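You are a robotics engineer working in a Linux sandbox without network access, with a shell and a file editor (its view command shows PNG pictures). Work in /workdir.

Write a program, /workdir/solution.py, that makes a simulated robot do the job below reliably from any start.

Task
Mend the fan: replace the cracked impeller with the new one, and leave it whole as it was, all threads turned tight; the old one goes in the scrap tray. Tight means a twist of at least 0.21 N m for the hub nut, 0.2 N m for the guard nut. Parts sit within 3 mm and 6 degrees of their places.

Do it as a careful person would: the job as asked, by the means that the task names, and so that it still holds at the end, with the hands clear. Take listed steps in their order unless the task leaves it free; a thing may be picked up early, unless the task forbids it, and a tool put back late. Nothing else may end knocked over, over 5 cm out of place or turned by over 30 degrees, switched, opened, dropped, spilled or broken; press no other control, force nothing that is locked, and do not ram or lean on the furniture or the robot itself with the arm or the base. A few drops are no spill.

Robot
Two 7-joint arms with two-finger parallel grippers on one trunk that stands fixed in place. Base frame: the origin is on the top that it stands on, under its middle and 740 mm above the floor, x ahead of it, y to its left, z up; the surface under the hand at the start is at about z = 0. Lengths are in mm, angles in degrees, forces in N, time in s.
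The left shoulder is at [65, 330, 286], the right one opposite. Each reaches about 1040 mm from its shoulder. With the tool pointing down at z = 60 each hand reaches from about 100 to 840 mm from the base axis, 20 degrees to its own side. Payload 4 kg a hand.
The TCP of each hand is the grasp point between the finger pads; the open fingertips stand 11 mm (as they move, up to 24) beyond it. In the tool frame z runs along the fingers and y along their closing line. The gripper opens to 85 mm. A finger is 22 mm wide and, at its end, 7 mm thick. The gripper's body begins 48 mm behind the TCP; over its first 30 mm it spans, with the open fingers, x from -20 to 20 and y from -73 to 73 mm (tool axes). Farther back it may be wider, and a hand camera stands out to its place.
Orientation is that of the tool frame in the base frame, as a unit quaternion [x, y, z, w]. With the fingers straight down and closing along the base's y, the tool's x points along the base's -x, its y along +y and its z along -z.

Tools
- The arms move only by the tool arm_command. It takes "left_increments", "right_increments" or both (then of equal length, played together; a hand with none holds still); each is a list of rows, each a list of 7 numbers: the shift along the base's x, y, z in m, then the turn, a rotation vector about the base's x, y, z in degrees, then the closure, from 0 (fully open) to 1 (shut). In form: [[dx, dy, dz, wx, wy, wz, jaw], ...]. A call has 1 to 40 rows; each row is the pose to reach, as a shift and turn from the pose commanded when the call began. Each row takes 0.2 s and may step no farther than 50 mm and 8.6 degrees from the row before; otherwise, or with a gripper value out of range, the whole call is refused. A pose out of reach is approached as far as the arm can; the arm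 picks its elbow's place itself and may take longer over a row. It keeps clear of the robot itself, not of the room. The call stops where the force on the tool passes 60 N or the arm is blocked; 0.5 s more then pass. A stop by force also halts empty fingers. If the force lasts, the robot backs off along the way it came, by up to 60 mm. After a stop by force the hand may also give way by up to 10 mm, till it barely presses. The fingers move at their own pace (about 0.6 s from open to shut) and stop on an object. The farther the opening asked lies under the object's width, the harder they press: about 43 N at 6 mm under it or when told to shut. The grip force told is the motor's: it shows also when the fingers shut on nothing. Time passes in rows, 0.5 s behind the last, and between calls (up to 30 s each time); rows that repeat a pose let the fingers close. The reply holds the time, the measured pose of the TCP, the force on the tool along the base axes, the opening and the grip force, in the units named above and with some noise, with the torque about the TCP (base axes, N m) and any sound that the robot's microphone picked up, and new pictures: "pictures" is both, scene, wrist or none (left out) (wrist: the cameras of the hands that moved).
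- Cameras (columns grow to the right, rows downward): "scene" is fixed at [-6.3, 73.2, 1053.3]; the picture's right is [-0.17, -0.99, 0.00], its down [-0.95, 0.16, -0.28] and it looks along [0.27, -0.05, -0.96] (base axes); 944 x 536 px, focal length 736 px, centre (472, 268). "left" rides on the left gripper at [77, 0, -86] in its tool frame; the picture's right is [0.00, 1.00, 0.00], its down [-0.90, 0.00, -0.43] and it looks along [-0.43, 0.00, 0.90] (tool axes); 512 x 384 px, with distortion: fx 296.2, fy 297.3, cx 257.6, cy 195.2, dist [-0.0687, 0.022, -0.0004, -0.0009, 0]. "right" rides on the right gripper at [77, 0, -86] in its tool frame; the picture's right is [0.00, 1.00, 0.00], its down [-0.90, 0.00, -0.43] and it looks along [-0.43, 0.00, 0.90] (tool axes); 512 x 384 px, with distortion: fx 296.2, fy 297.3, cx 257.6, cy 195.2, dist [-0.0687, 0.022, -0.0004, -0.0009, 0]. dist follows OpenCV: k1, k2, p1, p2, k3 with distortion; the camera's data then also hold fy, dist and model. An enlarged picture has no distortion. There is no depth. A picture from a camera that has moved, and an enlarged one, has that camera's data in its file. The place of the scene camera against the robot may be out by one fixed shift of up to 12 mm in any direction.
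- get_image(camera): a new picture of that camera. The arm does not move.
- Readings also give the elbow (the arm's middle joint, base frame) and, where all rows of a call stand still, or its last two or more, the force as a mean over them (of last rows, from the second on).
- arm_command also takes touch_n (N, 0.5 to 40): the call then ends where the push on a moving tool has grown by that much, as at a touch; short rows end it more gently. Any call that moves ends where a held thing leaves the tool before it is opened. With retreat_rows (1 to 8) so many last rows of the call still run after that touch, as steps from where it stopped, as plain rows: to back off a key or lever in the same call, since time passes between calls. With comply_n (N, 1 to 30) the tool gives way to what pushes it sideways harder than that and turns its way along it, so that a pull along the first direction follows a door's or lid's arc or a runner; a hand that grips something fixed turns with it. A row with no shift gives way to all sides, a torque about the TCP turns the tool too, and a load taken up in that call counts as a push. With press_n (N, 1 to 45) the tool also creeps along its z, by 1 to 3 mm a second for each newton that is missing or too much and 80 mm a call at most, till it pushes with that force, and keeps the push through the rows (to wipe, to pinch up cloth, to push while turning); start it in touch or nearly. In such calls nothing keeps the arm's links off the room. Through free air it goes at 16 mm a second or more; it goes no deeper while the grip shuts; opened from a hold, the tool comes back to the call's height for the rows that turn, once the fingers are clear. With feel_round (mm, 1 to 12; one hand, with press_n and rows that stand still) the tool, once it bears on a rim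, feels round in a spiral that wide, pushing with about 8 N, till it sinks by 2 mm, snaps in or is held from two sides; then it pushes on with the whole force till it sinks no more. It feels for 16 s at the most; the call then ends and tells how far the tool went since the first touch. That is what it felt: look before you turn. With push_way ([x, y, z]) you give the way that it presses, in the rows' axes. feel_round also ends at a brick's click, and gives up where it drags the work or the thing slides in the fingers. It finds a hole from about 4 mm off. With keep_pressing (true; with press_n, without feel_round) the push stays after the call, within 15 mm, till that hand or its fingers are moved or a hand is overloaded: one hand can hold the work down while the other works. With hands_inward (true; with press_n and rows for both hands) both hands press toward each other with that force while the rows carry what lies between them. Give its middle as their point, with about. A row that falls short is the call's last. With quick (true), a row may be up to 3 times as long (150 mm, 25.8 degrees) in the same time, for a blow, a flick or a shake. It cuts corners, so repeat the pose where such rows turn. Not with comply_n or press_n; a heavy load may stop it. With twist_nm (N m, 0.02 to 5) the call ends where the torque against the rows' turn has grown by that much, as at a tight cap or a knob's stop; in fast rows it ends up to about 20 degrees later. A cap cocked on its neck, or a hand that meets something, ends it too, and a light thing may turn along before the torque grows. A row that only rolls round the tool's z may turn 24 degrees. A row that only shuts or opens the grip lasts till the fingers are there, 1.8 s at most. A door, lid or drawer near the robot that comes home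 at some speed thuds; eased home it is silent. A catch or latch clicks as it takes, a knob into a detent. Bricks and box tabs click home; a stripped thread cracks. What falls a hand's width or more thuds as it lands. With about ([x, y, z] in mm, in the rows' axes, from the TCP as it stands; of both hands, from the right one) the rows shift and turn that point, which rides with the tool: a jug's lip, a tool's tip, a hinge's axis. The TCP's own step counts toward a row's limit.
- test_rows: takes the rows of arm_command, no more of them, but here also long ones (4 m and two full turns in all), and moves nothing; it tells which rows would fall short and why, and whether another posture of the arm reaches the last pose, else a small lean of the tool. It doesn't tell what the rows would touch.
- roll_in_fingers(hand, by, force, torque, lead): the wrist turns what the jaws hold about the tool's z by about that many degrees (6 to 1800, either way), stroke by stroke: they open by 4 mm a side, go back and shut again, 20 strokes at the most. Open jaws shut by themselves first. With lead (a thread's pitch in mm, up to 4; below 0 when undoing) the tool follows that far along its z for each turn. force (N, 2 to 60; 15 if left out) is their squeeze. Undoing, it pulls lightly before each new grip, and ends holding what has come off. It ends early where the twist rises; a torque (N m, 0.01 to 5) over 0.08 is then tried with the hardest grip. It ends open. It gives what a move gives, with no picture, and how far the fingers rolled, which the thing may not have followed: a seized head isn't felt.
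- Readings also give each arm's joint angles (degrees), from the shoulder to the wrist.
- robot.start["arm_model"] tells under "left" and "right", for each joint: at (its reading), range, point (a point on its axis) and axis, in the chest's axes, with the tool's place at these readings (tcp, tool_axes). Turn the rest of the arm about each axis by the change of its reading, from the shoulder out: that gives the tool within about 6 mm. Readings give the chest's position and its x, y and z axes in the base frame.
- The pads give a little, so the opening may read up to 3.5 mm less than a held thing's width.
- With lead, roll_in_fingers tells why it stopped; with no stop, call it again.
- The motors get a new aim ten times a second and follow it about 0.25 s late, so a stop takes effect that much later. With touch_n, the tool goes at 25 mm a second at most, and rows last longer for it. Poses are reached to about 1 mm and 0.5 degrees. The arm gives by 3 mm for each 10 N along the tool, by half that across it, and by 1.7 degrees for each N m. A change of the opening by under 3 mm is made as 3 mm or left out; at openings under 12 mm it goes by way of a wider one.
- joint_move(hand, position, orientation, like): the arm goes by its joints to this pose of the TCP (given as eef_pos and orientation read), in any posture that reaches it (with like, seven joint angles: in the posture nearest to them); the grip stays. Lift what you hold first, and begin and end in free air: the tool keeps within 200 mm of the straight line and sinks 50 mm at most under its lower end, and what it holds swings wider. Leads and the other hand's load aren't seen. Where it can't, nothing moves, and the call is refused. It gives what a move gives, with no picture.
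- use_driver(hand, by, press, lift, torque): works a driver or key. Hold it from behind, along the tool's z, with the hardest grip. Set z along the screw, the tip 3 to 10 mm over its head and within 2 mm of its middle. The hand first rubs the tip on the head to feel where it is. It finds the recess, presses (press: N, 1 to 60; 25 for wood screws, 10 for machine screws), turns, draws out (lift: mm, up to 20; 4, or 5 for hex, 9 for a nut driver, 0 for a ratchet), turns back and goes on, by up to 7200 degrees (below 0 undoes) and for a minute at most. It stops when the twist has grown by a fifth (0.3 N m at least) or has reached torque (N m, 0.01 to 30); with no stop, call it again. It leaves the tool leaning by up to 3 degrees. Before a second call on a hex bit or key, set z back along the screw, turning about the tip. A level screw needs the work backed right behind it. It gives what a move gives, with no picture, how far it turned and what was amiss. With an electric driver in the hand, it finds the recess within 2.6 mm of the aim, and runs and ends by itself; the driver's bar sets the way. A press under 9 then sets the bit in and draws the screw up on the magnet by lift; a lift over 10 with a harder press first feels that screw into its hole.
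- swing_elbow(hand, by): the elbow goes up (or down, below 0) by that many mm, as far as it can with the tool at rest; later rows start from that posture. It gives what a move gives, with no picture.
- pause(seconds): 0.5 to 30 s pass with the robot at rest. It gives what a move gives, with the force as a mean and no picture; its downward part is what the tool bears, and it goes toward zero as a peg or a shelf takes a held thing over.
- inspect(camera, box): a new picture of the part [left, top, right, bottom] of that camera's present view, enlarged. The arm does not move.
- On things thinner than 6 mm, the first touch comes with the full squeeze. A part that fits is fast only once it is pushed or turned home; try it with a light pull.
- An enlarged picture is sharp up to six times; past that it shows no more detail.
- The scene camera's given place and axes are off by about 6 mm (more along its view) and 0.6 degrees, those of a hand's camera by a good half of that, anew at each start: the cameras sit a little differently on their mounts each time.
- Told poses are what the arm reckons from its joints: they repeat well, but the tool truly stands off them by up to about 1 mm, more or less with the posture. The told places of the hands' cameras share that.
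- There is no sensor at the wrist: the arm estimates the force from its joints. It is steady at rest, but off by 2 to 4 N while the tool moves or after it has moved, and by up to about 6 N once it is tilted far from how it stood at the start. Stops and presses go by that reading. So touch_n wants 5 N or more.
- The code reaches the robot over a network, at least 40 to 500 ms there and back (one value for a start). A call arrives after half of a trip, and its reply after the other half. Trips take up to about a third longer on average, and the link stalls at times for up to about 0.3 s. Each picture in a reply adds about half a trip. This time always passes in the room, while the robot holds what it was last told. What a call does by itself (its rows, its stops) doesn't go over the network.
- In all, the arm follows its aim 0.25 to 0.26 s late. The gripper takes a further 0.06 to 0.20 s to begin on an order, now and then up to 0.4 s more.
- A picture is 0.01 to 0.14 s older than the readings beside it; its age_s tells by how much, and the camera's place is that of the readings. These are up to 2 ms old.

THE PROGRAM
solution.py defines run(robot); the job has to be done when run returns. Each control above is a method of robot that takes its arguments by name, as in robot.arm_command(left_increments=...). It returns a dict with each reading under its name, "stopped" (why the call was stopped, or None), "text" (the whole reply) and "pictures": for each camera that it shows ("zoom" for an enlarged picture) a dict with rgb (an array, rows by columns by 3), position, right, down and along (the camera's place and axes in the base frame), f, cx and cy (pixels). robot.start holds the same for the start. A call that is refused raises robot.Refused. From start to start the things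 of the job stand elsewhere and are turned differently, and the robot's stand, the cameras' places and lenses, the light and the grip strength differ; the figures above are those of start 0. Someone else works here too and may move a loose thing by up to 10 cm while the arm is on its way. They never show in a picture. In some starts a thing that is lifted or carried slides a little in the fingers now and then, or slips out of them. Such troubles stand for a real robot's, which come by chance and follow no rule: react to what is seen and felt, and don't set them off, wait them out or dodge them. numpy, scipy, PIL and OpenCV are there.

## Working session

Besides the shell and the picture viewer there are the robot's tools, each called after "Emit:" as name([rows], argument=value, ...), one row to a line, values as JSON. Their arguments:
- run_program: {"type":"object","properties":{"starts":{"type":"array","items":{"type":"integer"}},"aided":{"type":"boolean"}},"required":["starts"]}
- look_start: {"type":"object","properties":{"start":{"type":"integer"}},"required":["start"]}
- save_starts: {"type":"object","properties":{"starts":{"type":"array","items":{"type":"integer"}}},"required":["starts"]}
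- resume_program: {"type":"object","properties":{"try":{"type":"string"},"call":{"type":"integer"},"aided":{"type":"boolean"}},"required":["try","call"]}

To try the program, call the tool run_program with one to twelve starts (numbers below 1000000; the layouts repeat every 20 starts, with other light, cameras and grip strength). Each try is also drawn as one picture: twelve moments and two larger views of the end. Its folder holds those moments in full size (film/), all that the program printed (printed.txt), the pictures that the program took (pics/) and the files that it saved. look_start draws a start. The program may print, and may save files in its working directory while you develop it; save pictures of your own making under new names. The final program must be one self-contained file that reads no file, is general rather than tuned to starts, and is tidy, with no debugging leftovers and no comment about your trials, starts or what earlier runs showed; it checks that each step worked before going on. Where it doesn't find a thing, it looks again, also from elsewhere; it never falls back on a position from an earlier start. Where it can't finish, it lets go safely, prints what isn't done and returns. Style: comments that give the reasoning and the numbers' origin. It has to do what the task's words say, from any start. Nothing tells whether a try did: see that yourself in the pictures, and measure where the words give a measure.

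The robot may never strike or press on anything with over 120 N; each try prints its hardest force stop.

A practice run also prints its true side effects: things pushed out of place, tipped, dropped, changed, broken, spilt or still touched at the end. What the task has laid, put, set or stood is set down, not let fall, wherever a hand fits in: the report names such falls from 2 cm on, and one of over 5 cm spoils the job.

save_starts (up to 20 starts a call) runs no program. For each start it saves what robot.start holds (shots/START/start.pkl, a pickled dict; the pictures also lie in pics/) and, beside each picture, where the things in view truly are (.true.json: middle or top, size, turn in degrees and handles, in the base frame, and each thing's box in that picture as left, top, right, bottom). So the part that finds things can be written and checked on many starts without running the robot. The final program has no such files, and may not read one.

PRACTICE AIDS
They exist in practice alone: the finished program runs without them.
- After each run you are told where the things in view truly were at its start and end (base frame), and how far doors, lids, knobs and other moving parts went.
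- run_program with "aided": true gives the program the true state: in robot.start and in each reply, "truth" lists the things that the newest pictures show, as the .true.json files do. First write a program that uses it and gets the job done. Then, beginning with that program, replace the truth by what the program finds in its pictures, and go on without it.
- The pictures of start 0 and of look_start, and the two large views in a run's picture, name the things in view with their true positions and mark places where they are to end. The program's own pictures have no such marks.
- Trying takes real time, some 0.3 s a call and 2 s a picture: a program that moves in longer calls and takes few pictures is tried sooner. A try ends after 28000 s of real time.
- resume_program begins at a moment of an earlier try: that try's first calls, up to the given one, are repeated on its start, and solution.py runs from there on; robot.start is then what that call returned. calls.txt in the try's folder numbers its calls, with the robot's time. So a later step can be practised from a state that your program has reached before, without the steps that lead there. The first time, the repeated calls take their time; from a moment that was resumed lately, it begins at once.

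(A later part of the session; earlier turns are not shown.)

View /workdir/tmp/m0.jpg

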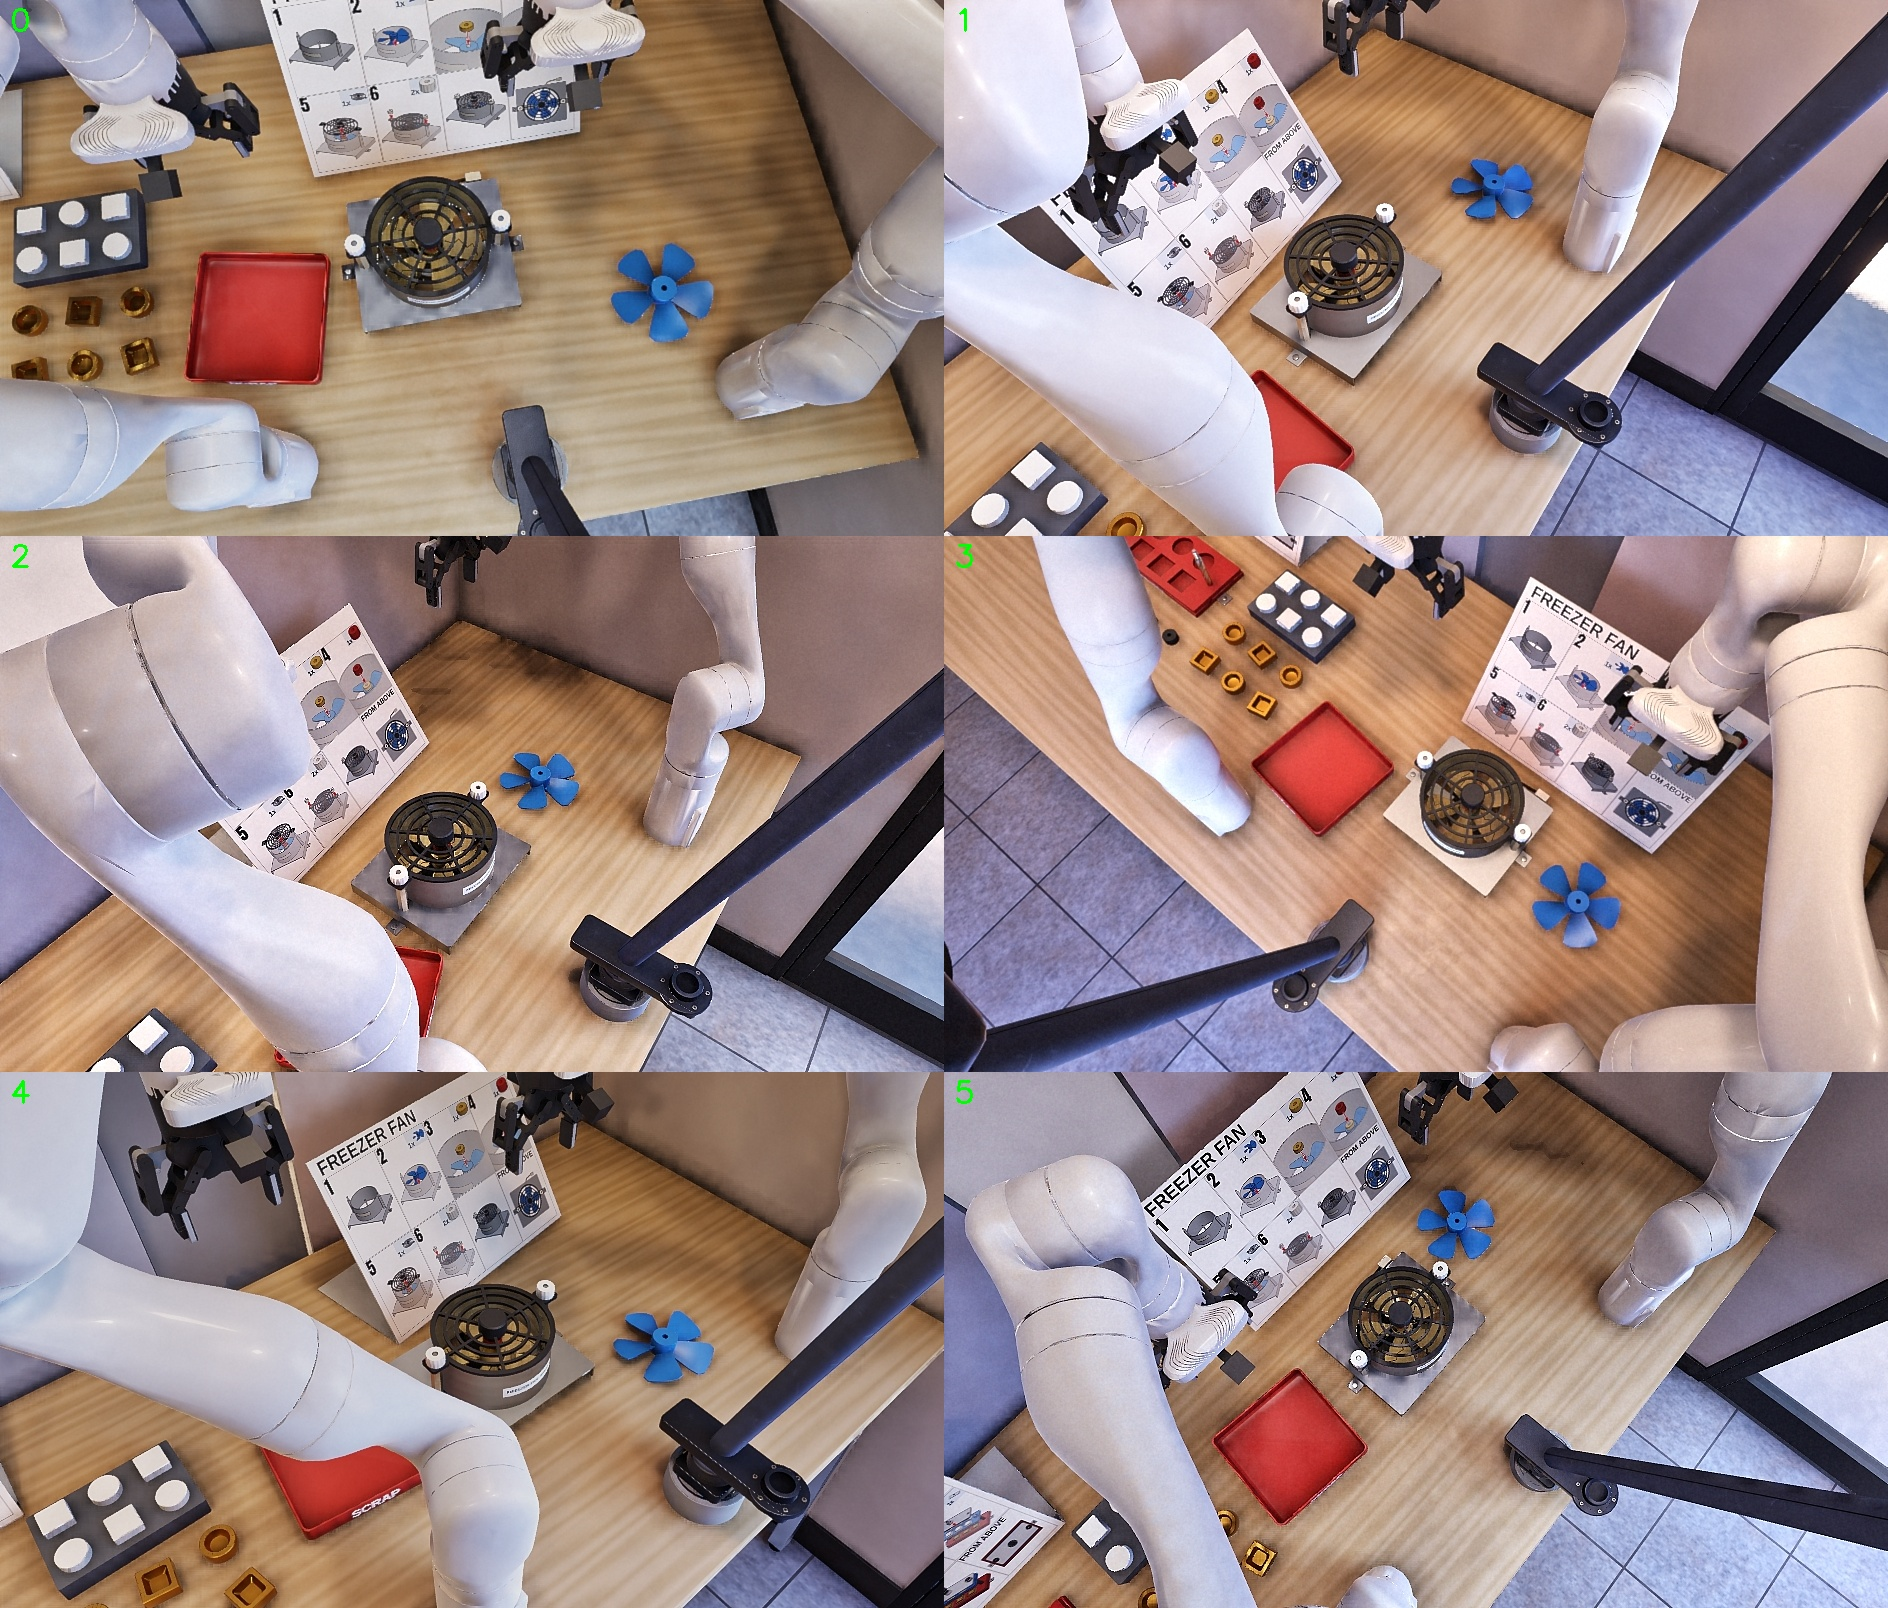

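View /workdir/tmp/m1.jpg

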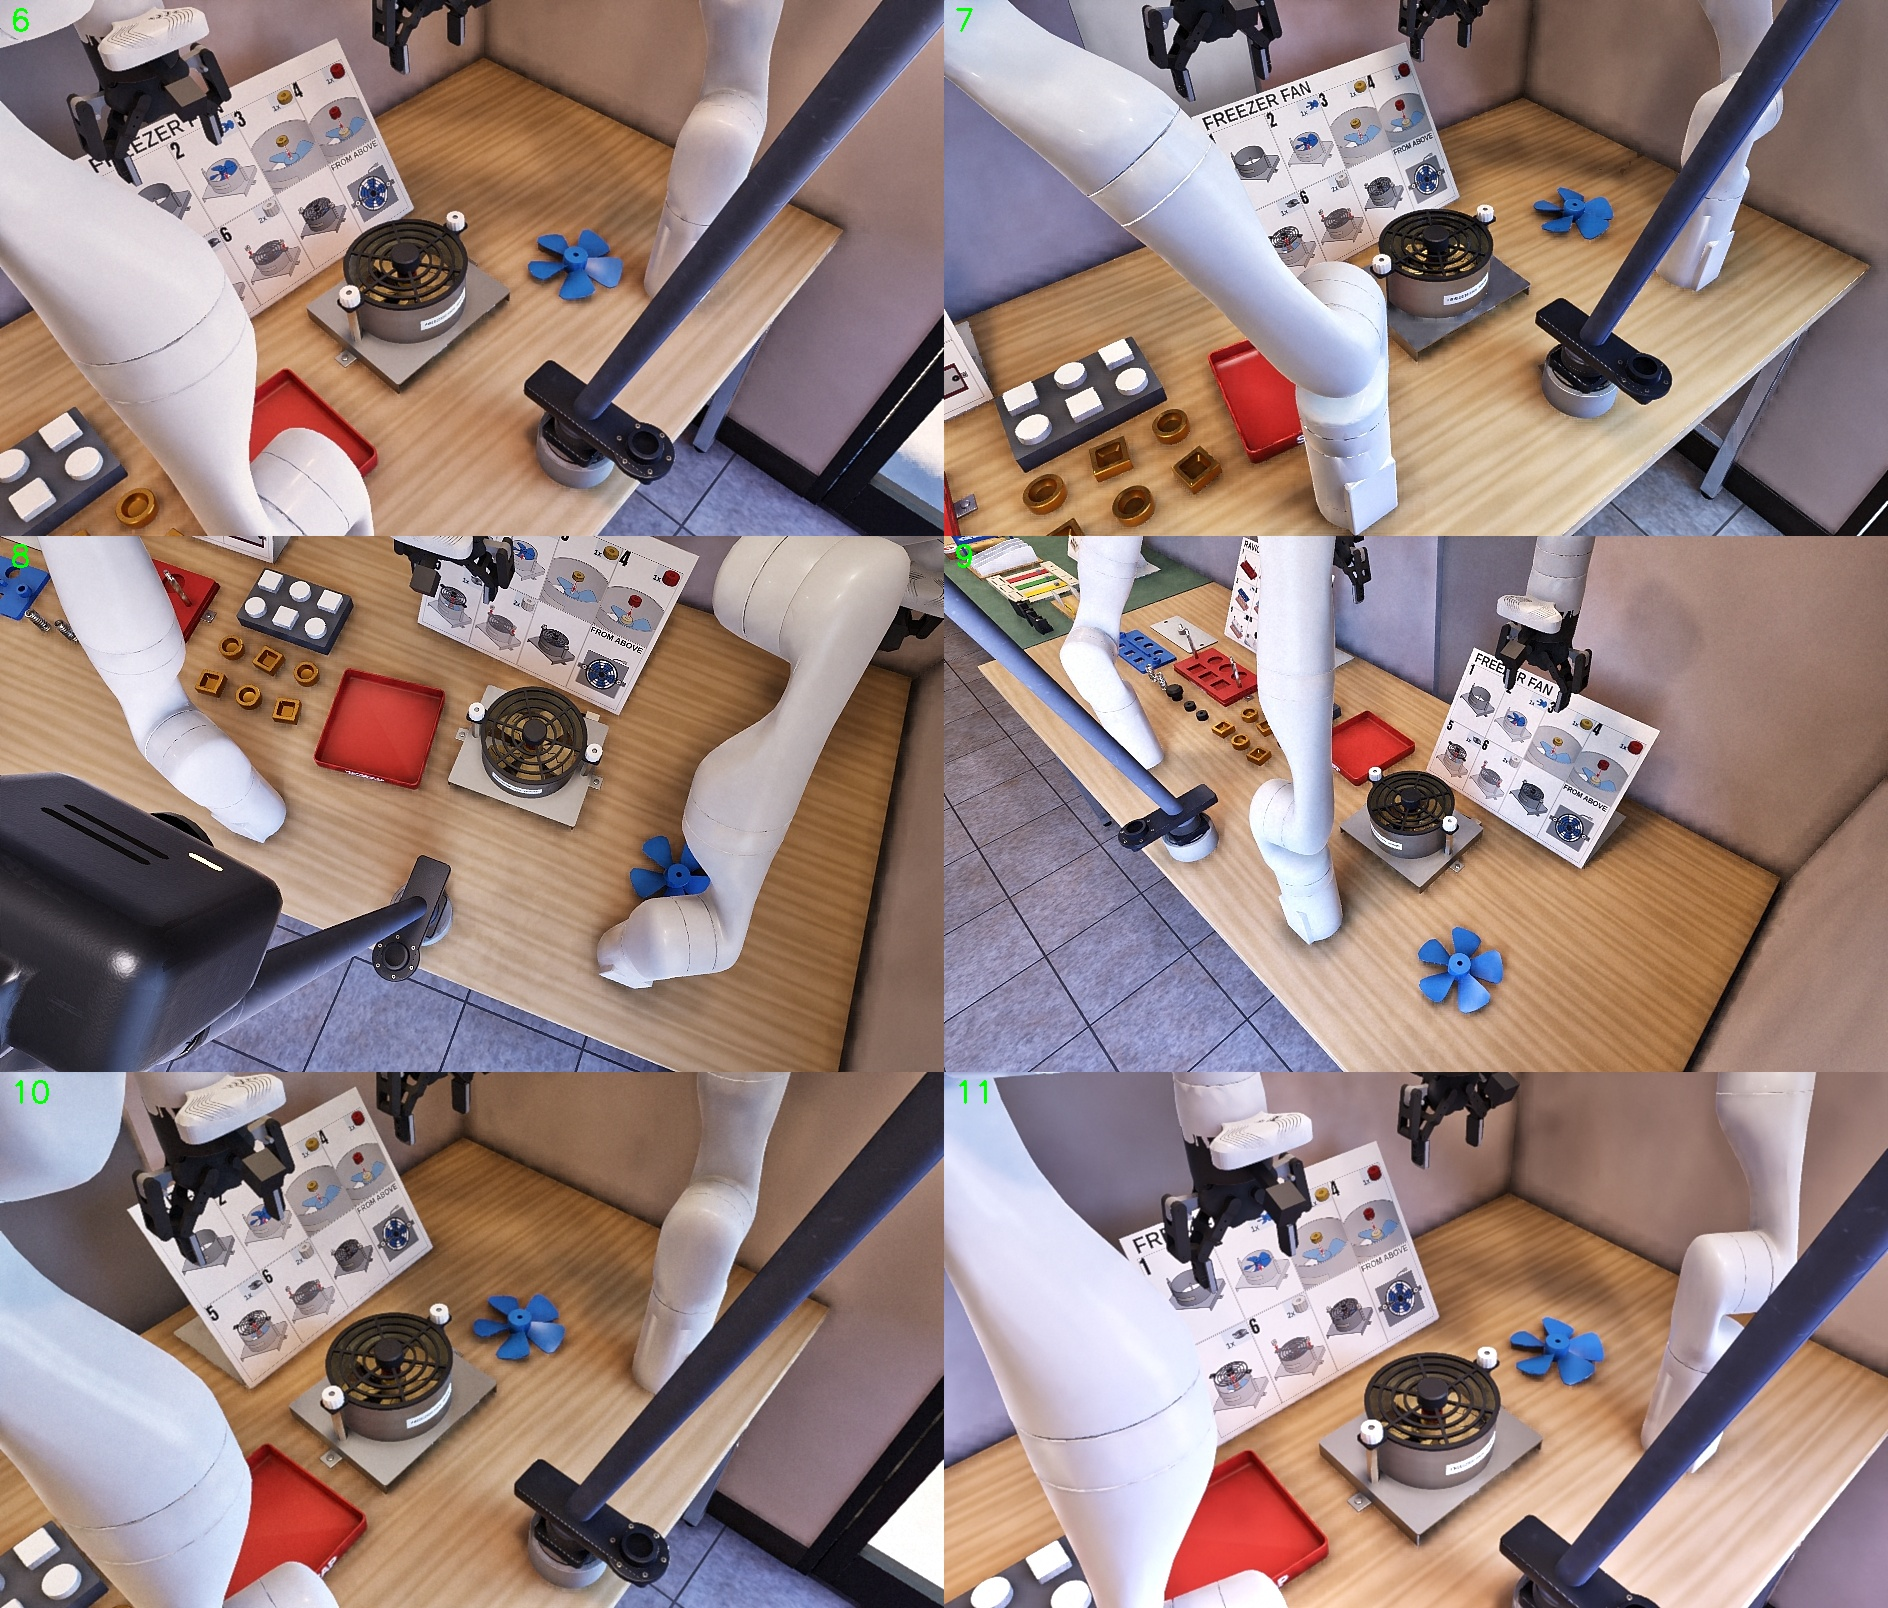

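View /workdir/tmp/m2.jpg

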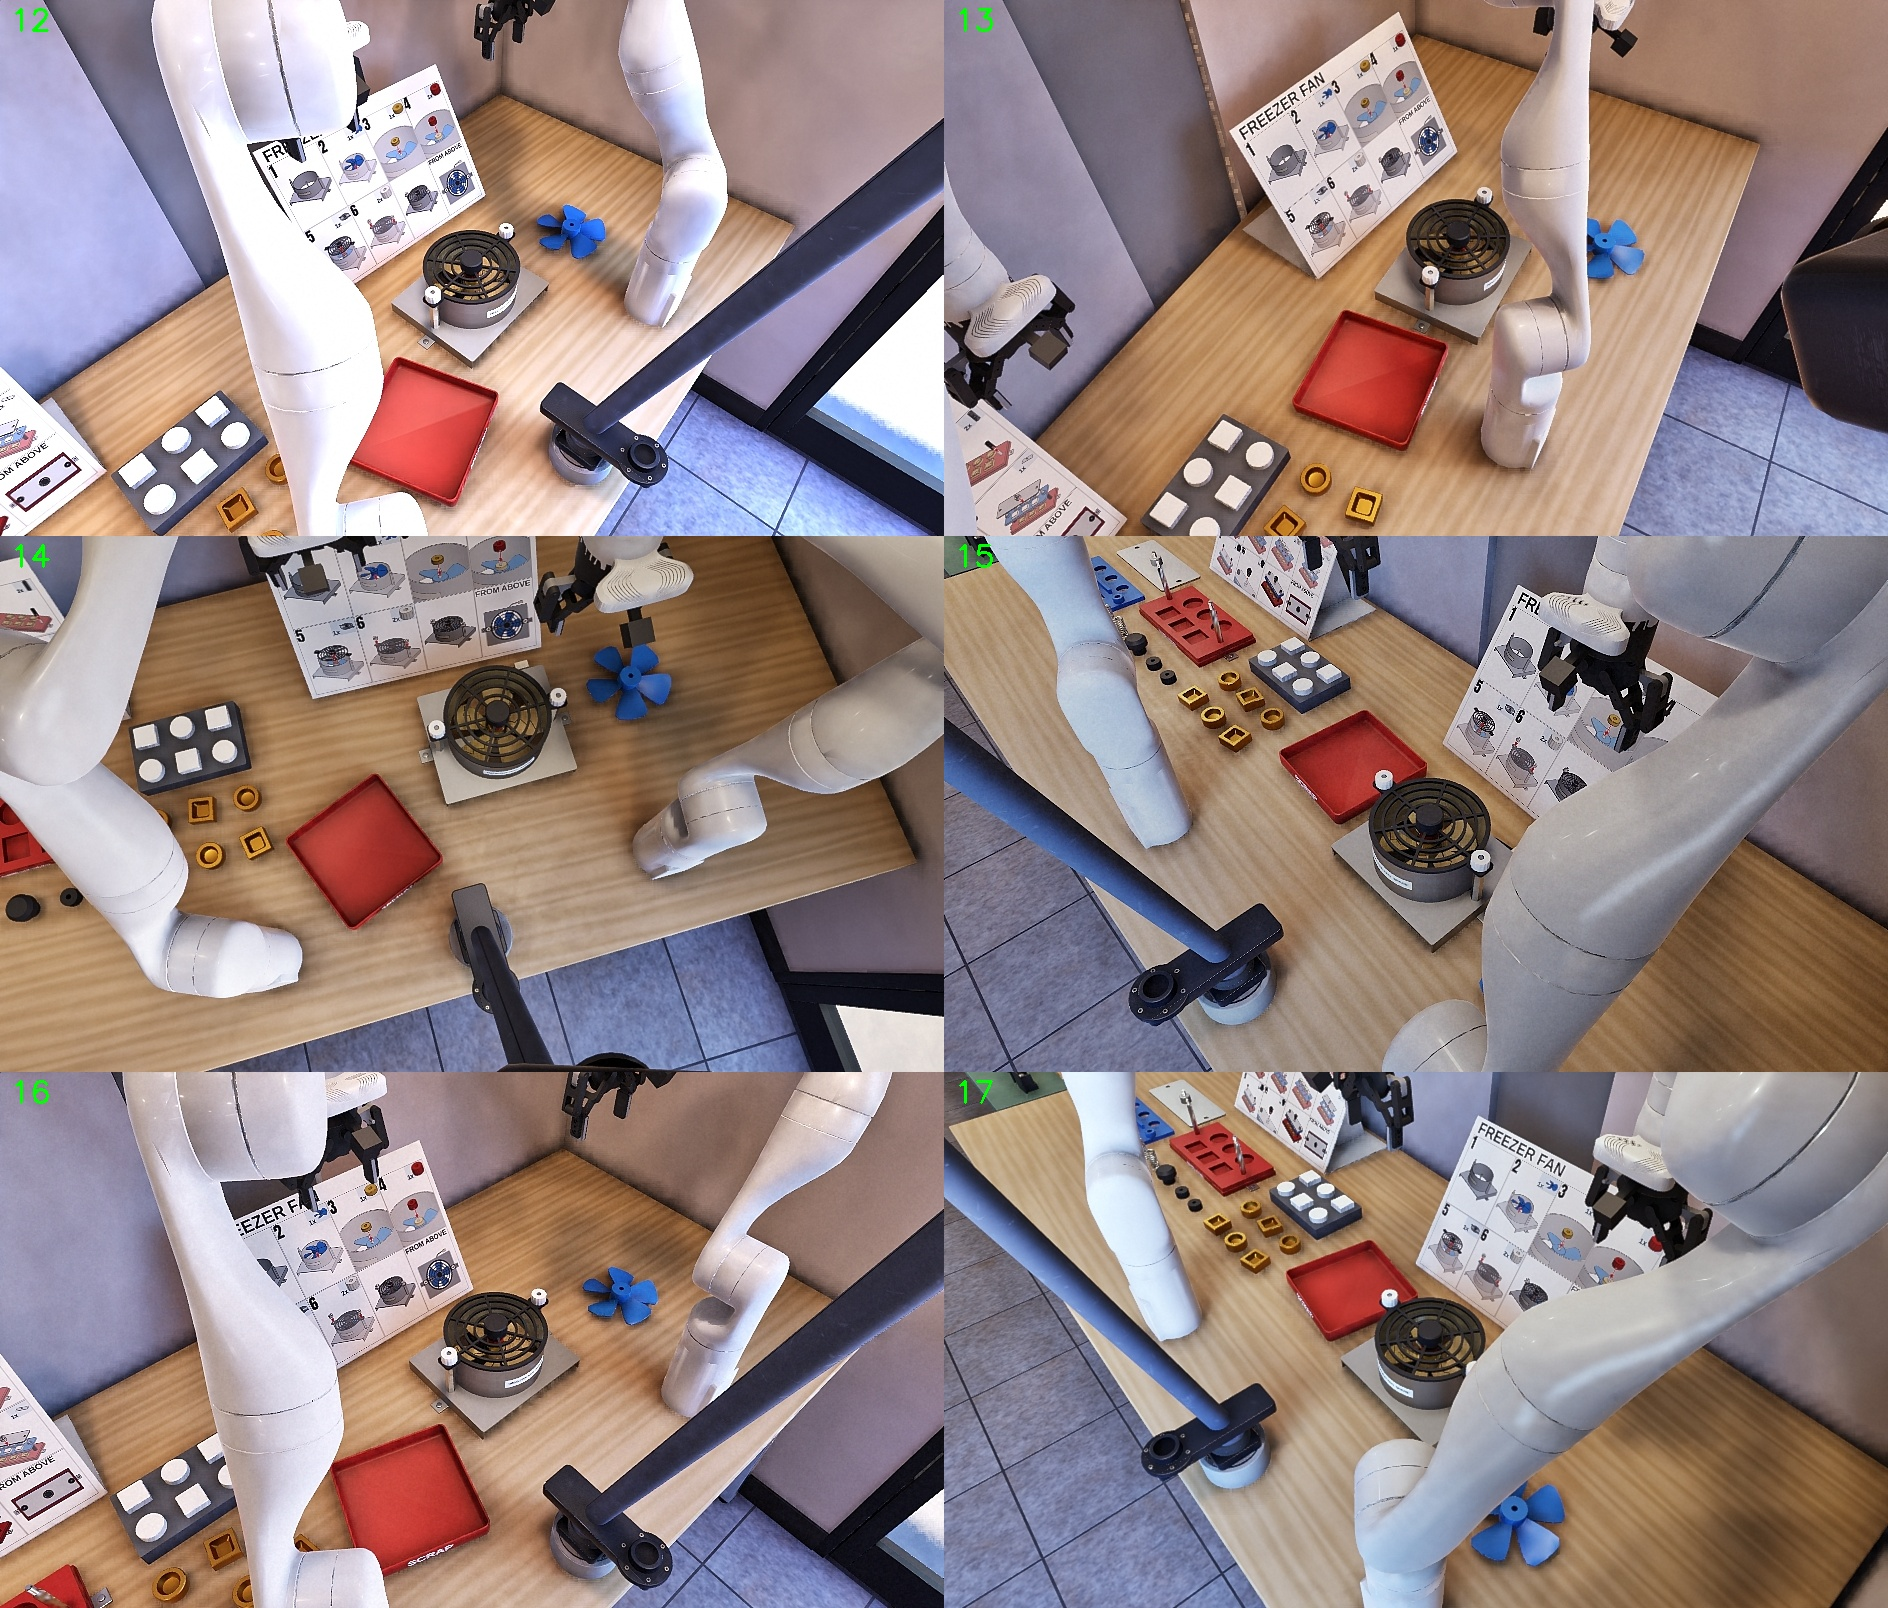

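```bash
cd /workdir; python3 -c "
import json,pickle
for i in range(20):
    d=pickle.load(open(f'shots/{i}/start.pkl','rb'))
    print('==',i,d['left_eef_pos'],d['right_eef_pos'],d['pictures']['scene']['position'],d['pictures']['scene']['f'],d['chest position'],d['arm_model']['left']['point'][1], d['pictures']['left']['f'])
    seen=set()
    for c in ('scene','left','right'):
      for t in json.load(open(f'shots/{i}/pics/000_{c}.true.json'))['things']:
        k=(t['name'],tuple(t.get('centre',t.get('top'))))
        if k in seen: continue
        seen.add(k)
        if t['name']=='fan scrap': continue
        print('  ',t['name'],[int(x) for x in k[1]],[int(x) for x in t['size']],int(t['yaw']),t.get('foot_top_z'))
" > tmp/truth.txt; head -150 tmp/truth.txt
```

```text
== 0 [354.1, 293.1, 381.1] [368.5, -74.5, 390.6] [  -6.3   73.2 1053.3] 736.3 [0.1, 0.1, 285.8] [65.4, 330.0, 0.0] 296.2
   new impeller [210, -241, 14] [144, 148, 28] 176 [0.0, 28.0]
   clamp collar [325, 80, 67] [28, 28, 10] -90 [62.0, 72.0]
   fan guard [325, 80, 111] [229, 174, 22] -90 [100.0, 122.0]
   hub nut [325, 80, 79] [28, 28, 15] -90 [72.0, 87.0]
   guard nut [325, 180, 113] [26, 26, 16] -90 [105.0, 121.0]
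   guard nut [325, -20, 113] [26, 26, 16] -90 [105.0, 121.0]
   cracked impeller [325, 78, 48] [144, 148, 28] -90 [34.0, 62.0]
   freezer fan leaflet [583, 31, 133] [420, 193, 265] -90 [0.0, 265.0]
   scrap tray [275, 341, 14] [190, 190, 28] -101 [0.0, 28.0]
   round punch [414, 533, 21] [38, 38, 38] -90 [2.0, 40.0]
   round mould [330, 518, 10] [44, 44, 20] -78 [0.0, 20.0]
   square punch [476, 533, 21] [36, 36, 38] -90 [2.0, 40.0]
   square mould [249, 518, 10] [42, 42, 20] -78 [0.0, 20.0]
== 1 [429.3, 163.8, 325.4] [348.5, -141.4, 380.1] [-103.7  428.3  888.8] 684.3 [0.2, 0.1, 285.8] [59.0, 335.3, 0.0] 296.2
   new impeller [262, -351, 14] [144, 148, 28] -45 [0.0, 28.0]
   clamp collar [325, -20, 67] [28, 28, 10] -90 [62.0, 72.0]
   fan guard [325, -20, 111] [229, 174, 22] -90 [100.0, 122.0]
   hub nut [325, -20, 79] [28, 28, 15] -90 [72.0, 87.0]
   guard nut [325, 80, 113] [26, 26, 16] -90 [105.0, 121.0]
   guard nut [325, -120, 113] [26, 26, 16] -90 [105.0, 121.0]
   cracked impeller [325, -22, 48] [144, 148, 28] -90 [34.0, 62.0]
   freezer fan leaflet [573, 2, 133] [420, 193, 265] -85 [0.0, 265.0]
   scrap tray [260, 261, 14] [190, 190, 28] -96 [0.0, 28.0]
   round punch [414, 433, 21] [38, 38, 38] -90 [2.0, 40.0]
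   square punch [476, 433, 21] [36, 36, 38] -90 [2.0, 40.0]
   round mould [330, 418, 10] [44, 44, 20] -78 [0.0, 20.0]
   square punch [414, 495, 21] [36, 36, 38] -90 [2.0, 40.0]
   round punch [476, 495, 21] [38, 38, 38] -90 [2.0, 40.0]
== 2 [421.3, 185.2, 357.1] [474.6, -264.9, 352.4] [-55.2 449.1 876.8] 630.1 [0.0, 0.1, 286.0] [59.1, 335.3, 0.0] 296.2
   new impeller [301, -285, 14] [144, 148, 28] -35 [0.0, 28.0]
   clamp collar [325, -20, 67] [28, 28, 10] -90 [62.0, 72.0]
   fan guard [325, -20, 111] [229, 174, 22] -90 [100.0, 122.0]
   hub nut [325, -20, 79] [28, 28, 15] -90 [72.0, 87.0]
   guard nut [325, 80, 113] [26, 26, 16] -90 [105.0, 121.0]
   guard nut [325, -120, 113] [26, 26, 16] -90 [105.0, 121.0]
   cracked impeller [325, -22, 48] [144, 148, 28] -90 [34.0, 62.0]
   freezer fan leaflet [614, -32, 133] [420, 193, 265] -86 [0.0, 265.0]
   scrap tray [272, 234, 14] [190, 190, 28] -65 [0.0, 28.0]
   round punch [414, 433, 21] [38, 38, 38] -90 [2.0, 40.0]
   square punch [476, 433, 21] [36, 36, 38] -90 [2.0, 40.0]
   round mould [330, 418, 10] [44, 44, 20] -78 [0.0, 20.0]
== 3 [422.2, 182.5, 364.2] [420.4, -186.0, 385.1] [   7.4 -163.7 1041.8] 605.7 [0.1, -0.0, 285.6] [59.6, 335.4, 0.0] 296.2
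   new impeller [315, -259, 14] [144, 148, 28] 149 [0.0, 28.0]
   clamp collar [325, -20, 67] [28, 28, 10] -90 [62.0, 72.0]
   fan guard [325, -20, 111] [229, 174, 22] -90 [100.0, 122.0]
   hub nut [325, -20, 79] [28, 28, 15] -90 [72.0, 87.0]
   guard nut [325, 80, 113] [26, 26, 16] -90 [105.0, 121.0]
   guard nut [325, -120, 113] [26, 26, 16] -90 [105.0, 121.0]
   cracked impeller [325, -22, 48] [144, 148, 28] -90 [34.0, 62.0]
   freezer fan leaflet [567, -103, 133] [420, 193, 265] -89 [0.0, 265.0]
   scrap tray [228, 241, 14] [190, 190, 28] -97 [0.0, 28.0]
   round punch [414, 433, 21] [38, 38, 38] -90 [2.0, 40.0]
   square punch [476, 433, 21] [36, 36, 38] -90 [2.0, 40.0]
   round mould [330, 418, 10] [44, 44, 20] -78 [0.0, 20.0]
== 4 [411.9, 354.9, 389.4] [373.8, -41.8, 309.4] [-190.7  537.   831.3] 726.1 [0.1, -0.2, 285.7] [64.8, 327.6, 0.0] 296.2
   new impeller [194, -154, 14] [144, 148, 28] -158 [0.0, 28.0]
   clamp collar [325, 80, 67] [28, 28, 10] -90 [62.0, 72.0]
   fan guard [325, 80, 111] [229, 174, 22] -90 [100.0, 122.0]
   hub nut [325, 80, 79] [28, 28, 15] -90 [72.0, 87.0]
   guard nut [325, 180, 113] [26, 26, 16] -90 [105.0, 121.0]
   guard nut [325, -20, 113] [26, 26, 16] -90 [105.0, 121.0]
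   cracked impeller [325, 78, 48] [144, 148, 28] -90 [34.0, 62.0]
   freezer fan leaflet [590, -41, 133] [420, 193, 265] -81 [0.0, 265.0]
   scrap tray [345, 325, 14] [190, 190, 28] -98 [0.0, 28.0]
   round punch [414, 533, 21] [38, 38, 38] -90 [2.0, 40.0]
   square punch [476, 533, 21] [36, 36, 38] -90 [2.0, 40.0]
   round mould [330, 518, 10] [44, 44, 20] -78 [0.0, 20.0]
   square punch [414, 595, 21] [36, 36, 38] -90 [2.0, 40.0]
   round punch [476, 595, 21] [38, 38, 38] -90 [2.0, 40.0]
   square mould [250, 517, 10] [42, 42, 20] -78 [0.0, 20.0]
== 5 [412.0, 205.3, 339.3] [408.1, -212.1, 351.3] [ 100.9  194.2 1022.7] 579.3 [0.2, -0.1, 285.8] [59.6, 335.4, 0.0] 296.2
   new impeller [384, -245, 14] [144, 148, 28] 173 [0.0, 28.0]
   clamp collar [325, -20, 67] [28, 28, 10] -90 [62.0, 72.0]
   fan guard [325, -20, 111] [229, 174, 22] -90 [100.0, 122.0]
   hub nut [325, -20, 79] [28, 28, 15] -90 [72.0, 87.0]
   guard nut [325, 80, 113] [26, 26, 16] -90 [105.0, 121.0]
   guard nut [325, -120, 113] [26, 26, 16] -90 [105.0, 121.0]
   cracked impeller [325, -22, 48] [144, 148, 28] -90 [34.0, 62.0]
   scrap tray [337, 254, 14] [190, 190, 28] -97 [0.0, 28.0]
   freezer fan leaflet [621, -61, 133] [420, 193, 265] -91 [0.0, 265.0]
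   round punch [414, 433, 21] [38, 38, 38] -90 [2.0, 40.0]
   square punch [476, 433, 21] [36, 36, 38] -90 [2.0, 40.0]
   round mould [330, 418, 10] [44, 44, 20] -78 [0.0, 20.0]
   square mould [250, 418, 10] [42, 42, 20] -78 [0.0, 20.0]
   square punch [414, 495, 21] [36, 36, 38] -90 [2.0, 40.0]
   round punch [476, 495, 21] [38, 38, 38] -90 [2.0, 40.0]
== 6 [414.3, 198.5, 365.6] [358.2, -115.0, 377.0] [-216.3  416.2  814. ] 696.5 [0.0, 0.1, 285.9] [59.0, 335.3, 0.0] 296.2
   new impeller [199, -261, 14] [144, 148, 28] -86 [0.0, 28.0]
   clamp collar [325, -20, 67] [28, 28, 10] -90 [62.0, 72.0]
   fan guard [325, -20, 111] [229, 174, 22] -90 [100.0, 122.0]
   hub nut [325, -20, 79] [28, 28, 15] -90 [72.0, 87.0]
   guard nut [325, 80, 113] [26, 26, 16] -90 [105.0, 121.0]
   guard nut [325, -120, 113] [26, 26, 16] -90 [105.0, 121.0]
   cracked impeller [325, -22, 48] [144, 148, 28] -90 [34.0, 62.0]
   freezer fan leaflet [579, 32, 133] [420, 193, 265] -90 [0.0, 265.0]
   scrap tray [263, 273, 14] [190, 190, 28] -90 [0.0, 28.0]
   round punch [414, 433, 21] [38, 38, 38] -90 [2.0, 40.0]
   square punch [476, 433, 21] [36, 36, 38] -90 [2.0, 40.0]
   round mould [330, 418, 10] [44, 44, 20] -78 [0.0, 20.0]
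== 7 [376.8, 263.5, 394.3] [444.4, -117.0, 316.9] [-321.5  524.6  712.4] 647.6 [-0.1, 0.0, 285.8] [55.9, 333.5, 0.0] 296.2
   new impeller [279, -300, 14] [144, 148, 28] 28 [0.0, 28.0]
   clamp collar [275, 30, 67] [28, 28, 10] -90 [62.0, 72.0]
   fan guard [275, 30, 111] [229, 174, 22] -90 [100.0, 122.0]
   hub nut [275, 30, 79] [28, 28, 15] -90 [72.0, 87.0]
   guard nut [275, 130, 113] [26, 26, 16] -90 [105.0, 121.0]
   guard nut [275, -70, 113] [26, 26, 16] -90 [105.0, 121.0]
   cracked impeller [275, 28, 48] [144, 148, 28] -90 [34.0, 62.0]
   freezer fan leaflet [533, 41, 133] [420, 193, 265] -86 [0.0, 265.0]
   scrap tray [246, 304, 14] [190, 190, 28] -99 [0.0, 28.0]
   round punch [364, 483, 21] [38, 38, 38] -90 [2.0, 40.0]
   square punch [426, 483, 21] [36, 36, 38] -90 [2.0, 40.0]
   round mould [280, 468, 10] [44, 44, 20] -78 [0.0, 20.0]
== 8 [368.0, 80.0, 363.9] [508.7, -416.8, 331.3] [ -94.  -121.3 1031.3] 619.8 [0.0, -0.0, 285.9] [61.9, 335.0, 0.0] 296.2
   new impeller [209, -372, 14] [144, 148, 28] -96 [0.0, 28.0]
   clamp collar [325, -70, 67] [28, 28, 10] -90 [62.0, 72.0]
   fan guard [325, -70, 111] [229, 174, 22] -90 [100.0, 122.0]
   hub nut [325, -70, 79] [28, 28, 15] -90 [72.0, 87.0]
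   guard nut [325, 30, 113] [26, 26, 16] -90 [105.0, 121.0]
   guard nut [325, -170, 113] [26, 26, 16] -90 [105.0, 121.0]
   cracked impeller [325, -72, 48] [144, 148, 28] -90 [34.0, 62.0]
   freezer fan leaflet [582, 2, 133] [420, 193, 265] -97 [0.0, 265.0]
   scrap tray [279, 194, 14] [190, 190, 28] -83 [0.0, 28.0]
== 9 [460.2, -11.2, 388.8] [440.6, -479.8, 373.6] [-177.1 -789.9  830.6] 504.3 [-0.0, -0.1, 285.8] [63.1, 334.4, 0.0] 296.2
   new impeller [159, -589, 14] [144, 148, 28] -45 [0.0, 28.0]
   clamp collar [325, -320, 67] [28, 28, 10] -90 [62.0, 72.0]
   fan guard [325, -320, 111] [229, 174, 22] -90 [100.0, 122.0]
   hub nut [325, -320, 79] [28, 28, 15] -90 [72.0, 87.0]
   guard nut [325, -220, 113] [26, 26, 16] -90 [105.0, 121.0]
   guard nut [325, -420, 113] [26, 26, 16] -90 [105.0, 121.0]
   cracked impeller [325, -322, 48] [144, 148, 28] -90 [34.0, 62.0]
   freezer fan leaflet [585, -425, 133] [420, 193, 265] -90 [0.0, 265.0]
   scrap tray [443, -46, 14] [190, 190, 28] -94 [0.0, 28.0]
   square punch [476, 133, 21] [36, 36, 38] -90 [2.0, 40.0]
   round punch [414, 133, 21] [38, 38, 38] -90 [2.0, 40.0]
   round punch [476, 195, 21] [38, 38, 38] -90 [2.0, 40.0]
   square punch [414, 195, 21] [36, 36, 38] -90 [2.0, 40.0]
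   round mould [330, 118, 10] [44, 44, 20] -78 [0.0, 20.0]
== 10 [356.4, 121.6, 391.3] [345.2, -149.5, 398.9] [-170.4  375.4  816.9] 688.0 [-0.1, -0.0, 285.7] [61.0, 335.3, 0.0] 296.2
   new impeller [282, -257, 14] [144, 148, 28] 119 [0.0, 28.0]
   clamp collar [325, -20, 67] [28, 28, 10] -90 [62.0, 72.0]
   fan guard [325, -20, 111] [229, 174, 22] -90 [100.0, 122.0]
   hub nut [325, -20, 79] [28, 28, 15] -90 [72.0, 87.0]
   guard nut [325, 80, 113] [26, 26, 16] -90 [105.0, 121.0]
   guard nut [325, -120, 113] [26, 26, 16] -90 [105.0, 121.0]
   cracked impeller [325, -22, 48] [144, 148, 28] -90 [34.0, 62.0]
   scrap tray [296, 241, 14] [190, 190, 28] -86 [0.0, 28.0]
   freezer fan leaflet [613, -99, 133] [420, 193, 265] -87 [0.0, 265.0]
== 11 [360.7, 107.3, 350.4] [406.4, -215.8, 352.8] [-215.7  403.8  772.4] 736.3 [-0.2, 0.0, 285.9] [61.6, 335.1, 0.0] 296.2
   new impeller [290, -351, 14] [144, 148, 28] 91 [0.0, 28.0]
```

```bash
cd /workdir; python3 -c "
import json,pickle
for i in range(20):
    d=pickle.load(open(f'shots/{i}/start.pkl','rb'))
    T={}
    for c in ('scene','left','right'):
      for t in json.load(open(f'shots/{i}/pics/000_{c}.true.json'))['things']:
        T[t['name']]=t
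    f=lambda n: ([int(x) for x in T[n]['centre'][:3]],int(T[n]['yaw'])) if n in T else None
    print(i,'fan',f('fan guard'),'new',f('new impeller'),'tray',f('scrap tray'),'leaf',f('freezer fan leaflet'),'L',[int(x) for x in d['left_eef_pos']],'R',[int(x) for x in d['right_eef_pos']])
for i in range(20):
    d=pickle.load(open(f'shots/{i}/start.pkl','rb'))
    print(i,[int(x) for x in d['left_joint angles']],[int(x) for x in d['right_joint angles']],d['left_orientation'],d['right_orientation'])
"; grep -h -E "guard|impeller|collar|hub nut|tray" tmp/truth.txt | sed -E 's/\[[^]]*\]//; s/\] -?[0-9]+ /] /' | sort | uniq -c
```

```text
0 fan ([325, 80, 111], -90) new ([210, -241, 14], 176) tray ([275, 341, 14], -101) leaf ([583, 31, 133], -90) L [354, 293, 381] R [368, -74, 390]
1 fan ([325, -20, 111], -90) new ([262, -351, 14], -45) tray ([260, 261, 14], -96) leaf ([573, 2, 133], -85) L [429, 163, 325] R [348, -141, 380]
2 fan ([325, -20, 111], -90) new ([301, -285, 14], -35) tray ([272, 234, 14], -65) leaf ([614, -32, 133], -86) L [421, 185, 357] R [474, -264, 352]
3 fan ([325, -20, 111], -90) new ([315, -259, 14], 149) tray ([228, 241, 14], -97) leaf ([567, -103, 133], -89) L [422, 182, 364] R [420, -186, 385]
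4 fan ([325, 80, 111], -90) new ([194, -154, 14], -158) tray ([345, 325, 14], -98) leaf ([590, -41, 133], -81) L [411, 354, 389] R [373, -41, 309]
5 fan ([325, -20, 111], -90) new ([384, -245, 14], 173) tray ([337, 254, 14], -97) leaf ([621, -61, 133], -91) L [412, 205, 339] R [408, -212, 351]
6 fan ([325, -20, 111], -90) new ([199, -261, 14], -86) tray ([263, 273, 14], -90) leaf ([579, 32, 133], -90) L [414, 198, 365] R [358, -115, 377]
7 fan ([275, 30, 111], -90) new ([279, -300, 14], 28) tray ([246, 304, 14], -99) leaf ([533, 41, 133], -86) L [376, 263, 394] R [444, -117, 316]
8 fan ([325, -70, 111], -90) new ([209, -372, 14], -96) tray ([279, 194, 14], -83) leaf ([582, 2, 133], -97) L [368, 80, 363] R [508, -416, 331]
9 fan ([325, -320, 111], -90) new ([159, -589, 14], -45) tray ([443, -46, 14], -94) leaf ([585, -425, 133], -90) L [460, -11, 388] R [440, -479, 373]
10 fan ([325, -20, 111], -90) new ([282, -257, 14], 119) tray ([296, 241, 14], -86) leaf ([613, -99, 133], -87) L [356, 121, 391] R [345, -149, 398]
11 fan ([275, -70, 111], -90) new ([290, -351, 14], 91) tray ([336, 218, 14], -93) leaf ([573, -69, 133], -90) L [360, 107, 350] R [406, -215, 352]
12 fan ([325, -120, 111], -90) new ([282, -397, 14], -65) tray None leaf ([608, -169, 133], -95) L [458, 29, 393] R [509, -431, 331]
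13 fan ([275, -570, 111], -90) new ([67, -749, 14], 30) tray None leaf None L [543, -5, 302] R [210, -781, 300]
14 fan ([325, -120, 111], -90) new ([363, -375, 14], 22) tray None leaf ([570, -40, 133], -92) L [453, 75, 394] R [304, -220, 400]
15 fan ([325, -20, 111], -90) new ([302, -253, 14], 86) tray ([367, 221, 14], -94) leaf ([613, -53, 133], -93) L [336, 169, 401] R [429, -164, 328]
16 fan ([325, -120, 111], -90) new ([292, -424, 14], -52) tray None leaf ([599, -13, 133], -91) L [458, 40, 387] R [330, -319, 401]
17 fan ([325, -70, 111], -90) new ([249, -334, 14], 119) tray ([347, 180, 14], -99) leaf ([595, -45, 133], -88) L [362, 100, 370] R [469, -273, 328]
18 fan ([325, 30, 111], -90) new ([327, -230, 14], 126) tray ([243, 319, 14], -94) leaf ([591, -37, 133], -80) L [405, 218, 353] R [453, -76, 325]
19 fan ([325, -20, 111], -90) new ([369, -281, 14], 170) tray ([243, 247, 14], -93) leaf ([622, -57, 133], -89) L [413, 201, 362] R [430, -161, 360]
0 [90, -14, 67, 96, 13, 88, 155] [37, 11, -2, 77, 0, 90, 140] [0.0, 1.0, 0.0, 0.0] [0.0, 1.0, 0.0, 0.0]
1 [-10, 19, -47, 86, 14, 80, 141] [7, 5, -28, 87, 2, 87, 144] [0.0, 1.0, 0.0, 0.0] [-0.001, 1.0, 0.0, 0.0]
2 [-10, 14, -41, 84, 9, 84, 148] [-34, 30, -74, 79, 29, 91, 143] [-0.001, 1.0, -0.001, 0.0] [-0.001, 1.0, -0.001, 0.001]
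3 [-4, 13, -33, 83, 7, 85, 150] [-15, 15, -49, 79, 11, 90, 146] [0.0, 1.0, 0.0, 0.0] [0.0, 1.0, 0.0, 0.0]
4 [116, -37, 71, 87, 36, 103, 140] [35, 16, -9, 86, 3, 77, 134] [-0.001, 1.0, 0.001, 0.001] [0.0, 1.0, 0.0, 0.001]
5 [-4, 10, -28, 90, 5, 80, 155] [-22, 13, -51, 88, 10, 83, 150] [-0.001, 1.0, 0.0, 0.002] [-0.002, 1.0, 0.0, -0.001]
6 [-10, 12, -38, 84, 7, 85, 152] [14, 8, -25, 85, 3, 87, 140] [0.0, 1.0, 0.0, 0.0] [0.0, 1.0, 0.0, 0.0]
7 [-49, 34, -107, 87, 33, 101, 126] [2, 22, -39, 81, 14, 80, 138] [0.0, 1.0, 0.0, 0.0] [0.0, 1.0, 0.0, 0.0]
8 [20, 12, -23, 82, 5, 85, 135] [26, 27, 62, 78, -24, 87, -146] [-0.002, 1.0, 0.0, -0.001] [-0.001, 1.0, 0.0, 0.001]
9 [35, 31, -10, 49, 5, 99, 136] [16, 16, 53, 80, -13, 89, -144] [-0.001, 1.0, 0.0, 0.0] [0.0, 1.0, 0.0, 0.0]
10 [11, 8, -28, 83, 3, 89, 141] [8, 4, -25, 85, 1, 90, 145] [0.001, 1.0, 0.0, 0.0] [-0.001, 1.0, 0.0, 0.0]
11 [17, 9, -23, 88, 4, 82, 139] [-35, 20, -74, 88, 19, 85, 140] [0.0, 1.0, 0.001, 0.001] [0.0, 1.0, 0.0, 0.0]
12 [37, 26, 2, 56, 0, 97, 143] [24, 28, 61, 77, -24, 87, -144] [0.0, 1.0, 0.0, 0.0] [-0.001, 1.0, -0.001, 0.0]
13 [31, 41, -8, 47, 5, 91, 142] [-48, 25, 36, 78, -15, 80, -94] [0.0, 1.0, 0.0, -0.001] [-0.001, 1.0, 0.0, 0.0]
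14 [23, 22, -16, 62, 6, 95, 142] [84, -12, 47, 96, 9, 92, 142] [-0.001, 1.0, -0.001, 0.0] [-0.002, 1.0, 0.0, 0.001]
15 [23, 0, -6, 88, 0, 90, 149] [-8, 18, -44, 86, 12, 80, 143] [-0.001, 1.0, 0.0, 0.0] [-0.001, 1.0, 0.001, 0.001]
16 [36, 25, 1, 59, 0, 95, 144] [92, -24, 58, 96, 21, 97, 145] [0.0, 1.0, 0.0, 0.0] [-0.001, 1.0, 0.0, 0.0]
17 [18, 10, -23, 84, 4, 86, 138] [-36, 28, -70, 84, 27, 85, 145] [0.0, 1.0, 0.0, 0.0] [0.0, 1.0, 0.0, 0.001]
18 [-13, 9, -36, 89, 5, 82, 155] [18, 23, -22, 75, 9, 83, 139] [-0.001, 1.0, 0.0, 0.001] [0.0, 1.0, 0.001, 0.0]
19 [-28, 19, -67, 85, 17, 87, 141] [-9, 18, -47, 80, 13, 86, 142] [0.0, 1.0, 0.0, 0.0] [0.0, 1.0, 0.0, 0.0]
     20    clamp collar  [28, 28, 10] [62.0, 72.0]
     20    cracked impeller  [144, 148, 28] [34.0, 62.0]
     20    fan guard  [229, 174, 22] [100.0, 122.0]
     40    guard nut  [26, 26, 16] [105.0, 121.0]
     20    hub nut  [28, 28, 15] [72.0, 87.0]
     20    new impeller  [144, 148, 28] [0.0, 28.0]
     16    scrap tray  [190, 190, 28] [0.0, 28.0]
```

```bash
cd /workdir; mkdir -p dev; cat > dev/base.py <<'EOF'
import numpy as np, cv2, pickle
from scipy.spatial.transform import Rotation as Rot
DOWN = Rot.from_quat([0,1,0,0])
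def down(yaw=0, tilt=0):
    return Rot.from_euler('z',yaw,degrees=True)*Rot.from_euler('y',tilt,degrees=True)*DOWN
class Arm:
    def __init__(s, robot, side):
        s.r=robot; s.side=side; s.last=robot.start; s.sync(); s.jaw=0.0
    def sync(s):
        s.p=np.array(s.last[s.side+'_eef_pos'],float); s.R=Rot.from_quat(s.last[s.side+'_orientation'])
    def g(s,k): return s.last[s.side+'_'+k]
    def log(s,tag=''):
        l=s.last
        e=(Rot.from_quat(s.g('orientation'))*DOWN.inv()).as_euler('xyz',degrees=True)
        extra=[x for x in l['text'].split('\n') if not x.startswith(('left_','right_','chest','clock'))]
        print(tag,'t',l['clock'],'p',s.g('eef_pos'),'e',np.round(e,1),'F',s.g('ft_force'),'T',s.g('ft_torque'),'w',s.g('width'),'gf',s.g('finger_force'),'q',[int(x) for x in s.g('joint angles')],'stop',l['stopped'],extra)
    def move(s,p=None,R=None,width=None,step=40,hold=0,rstep=8,**kw):
        p=s.p if p is None else np.array(p,float); R=s.R if R is None else R
        if width is not None: s.jaw=float(np.clip(1-width/85,0,1))
        d=p-s.p; w=(R*s.R.inv()).as_rotvec(degrees=True)
        n=int(max(1,np.ceil(np.linalg.norm(d)/step),np.ceil(np.linalg.norm(w)/rstep)))
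        rows=[[*(d*k/n/1000),*(w*k/n),s.jaw] for k in range(1,n+1)]
        rows+= [rows[-1]]*hold
        rows=[[float(x) for x in r] for r in rows]
        s.last=s.r.arm_command(**{s.side+'_increments':rows},**kw)
        if s.last['stopped'] or 'press_n' in kw or 'comply_n' in kw: s.sync()
        else: s.p=p; s.R=R
        s.log('move')
        return s.last
    def call(s,name,**kw):
        s.last=getattr(s.r,name)(**kw); s.sync(); s.log(name); return s.last
def truth(rep,name):
    return [t for t in rep['truth'] if t['name']==name]
EOF
cat > dev/p1.py <<'EOF'
def run(robot):
    print(robot.start['truth'])
    a=Arm(robot,'right'); b=Arm(robot,'left')
    r=robot.inspect(camera='scene',box=[290,0,590,280]); print(r['text'], {k:(v if k!='rgb' else v.shape) for k,v in r['pictures']['zoom'].items()})
    b.move([300,400,380])
    a.move([400,-40,300],down(0,-20),hold=2)
    r=robot.get_image(camera='right'); print(r['text'])
    r=robot.inspect(camera='right',box=[100,0,420,240]); print(r['text'], {k:(v if k!='rgb' else v.shape) for k,v in r['pictures']['zoom'].items()})
    a.move([340,80,260],down(0,25),hold=2)
    r=robot.get_image(camera='right')
    r=robot.inspect(camera='right',box=[96,72,416,312])
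    a.move([325,-20,160],down(0,0),hold=2)
    r=robot.get_image(camera='right')
    r=robot.inspect(camera='right',box=[196,170,316,290]);print(r['text'], {k:(v if k!='rgb' else v.shape) for k,v in r['pictures']['zoom'].items()})
    print(r['truth'])
    print(a.last['text'])
EOF
cat dev/base.py dev/p1.py > solution.py
```

```text
(no output)
```

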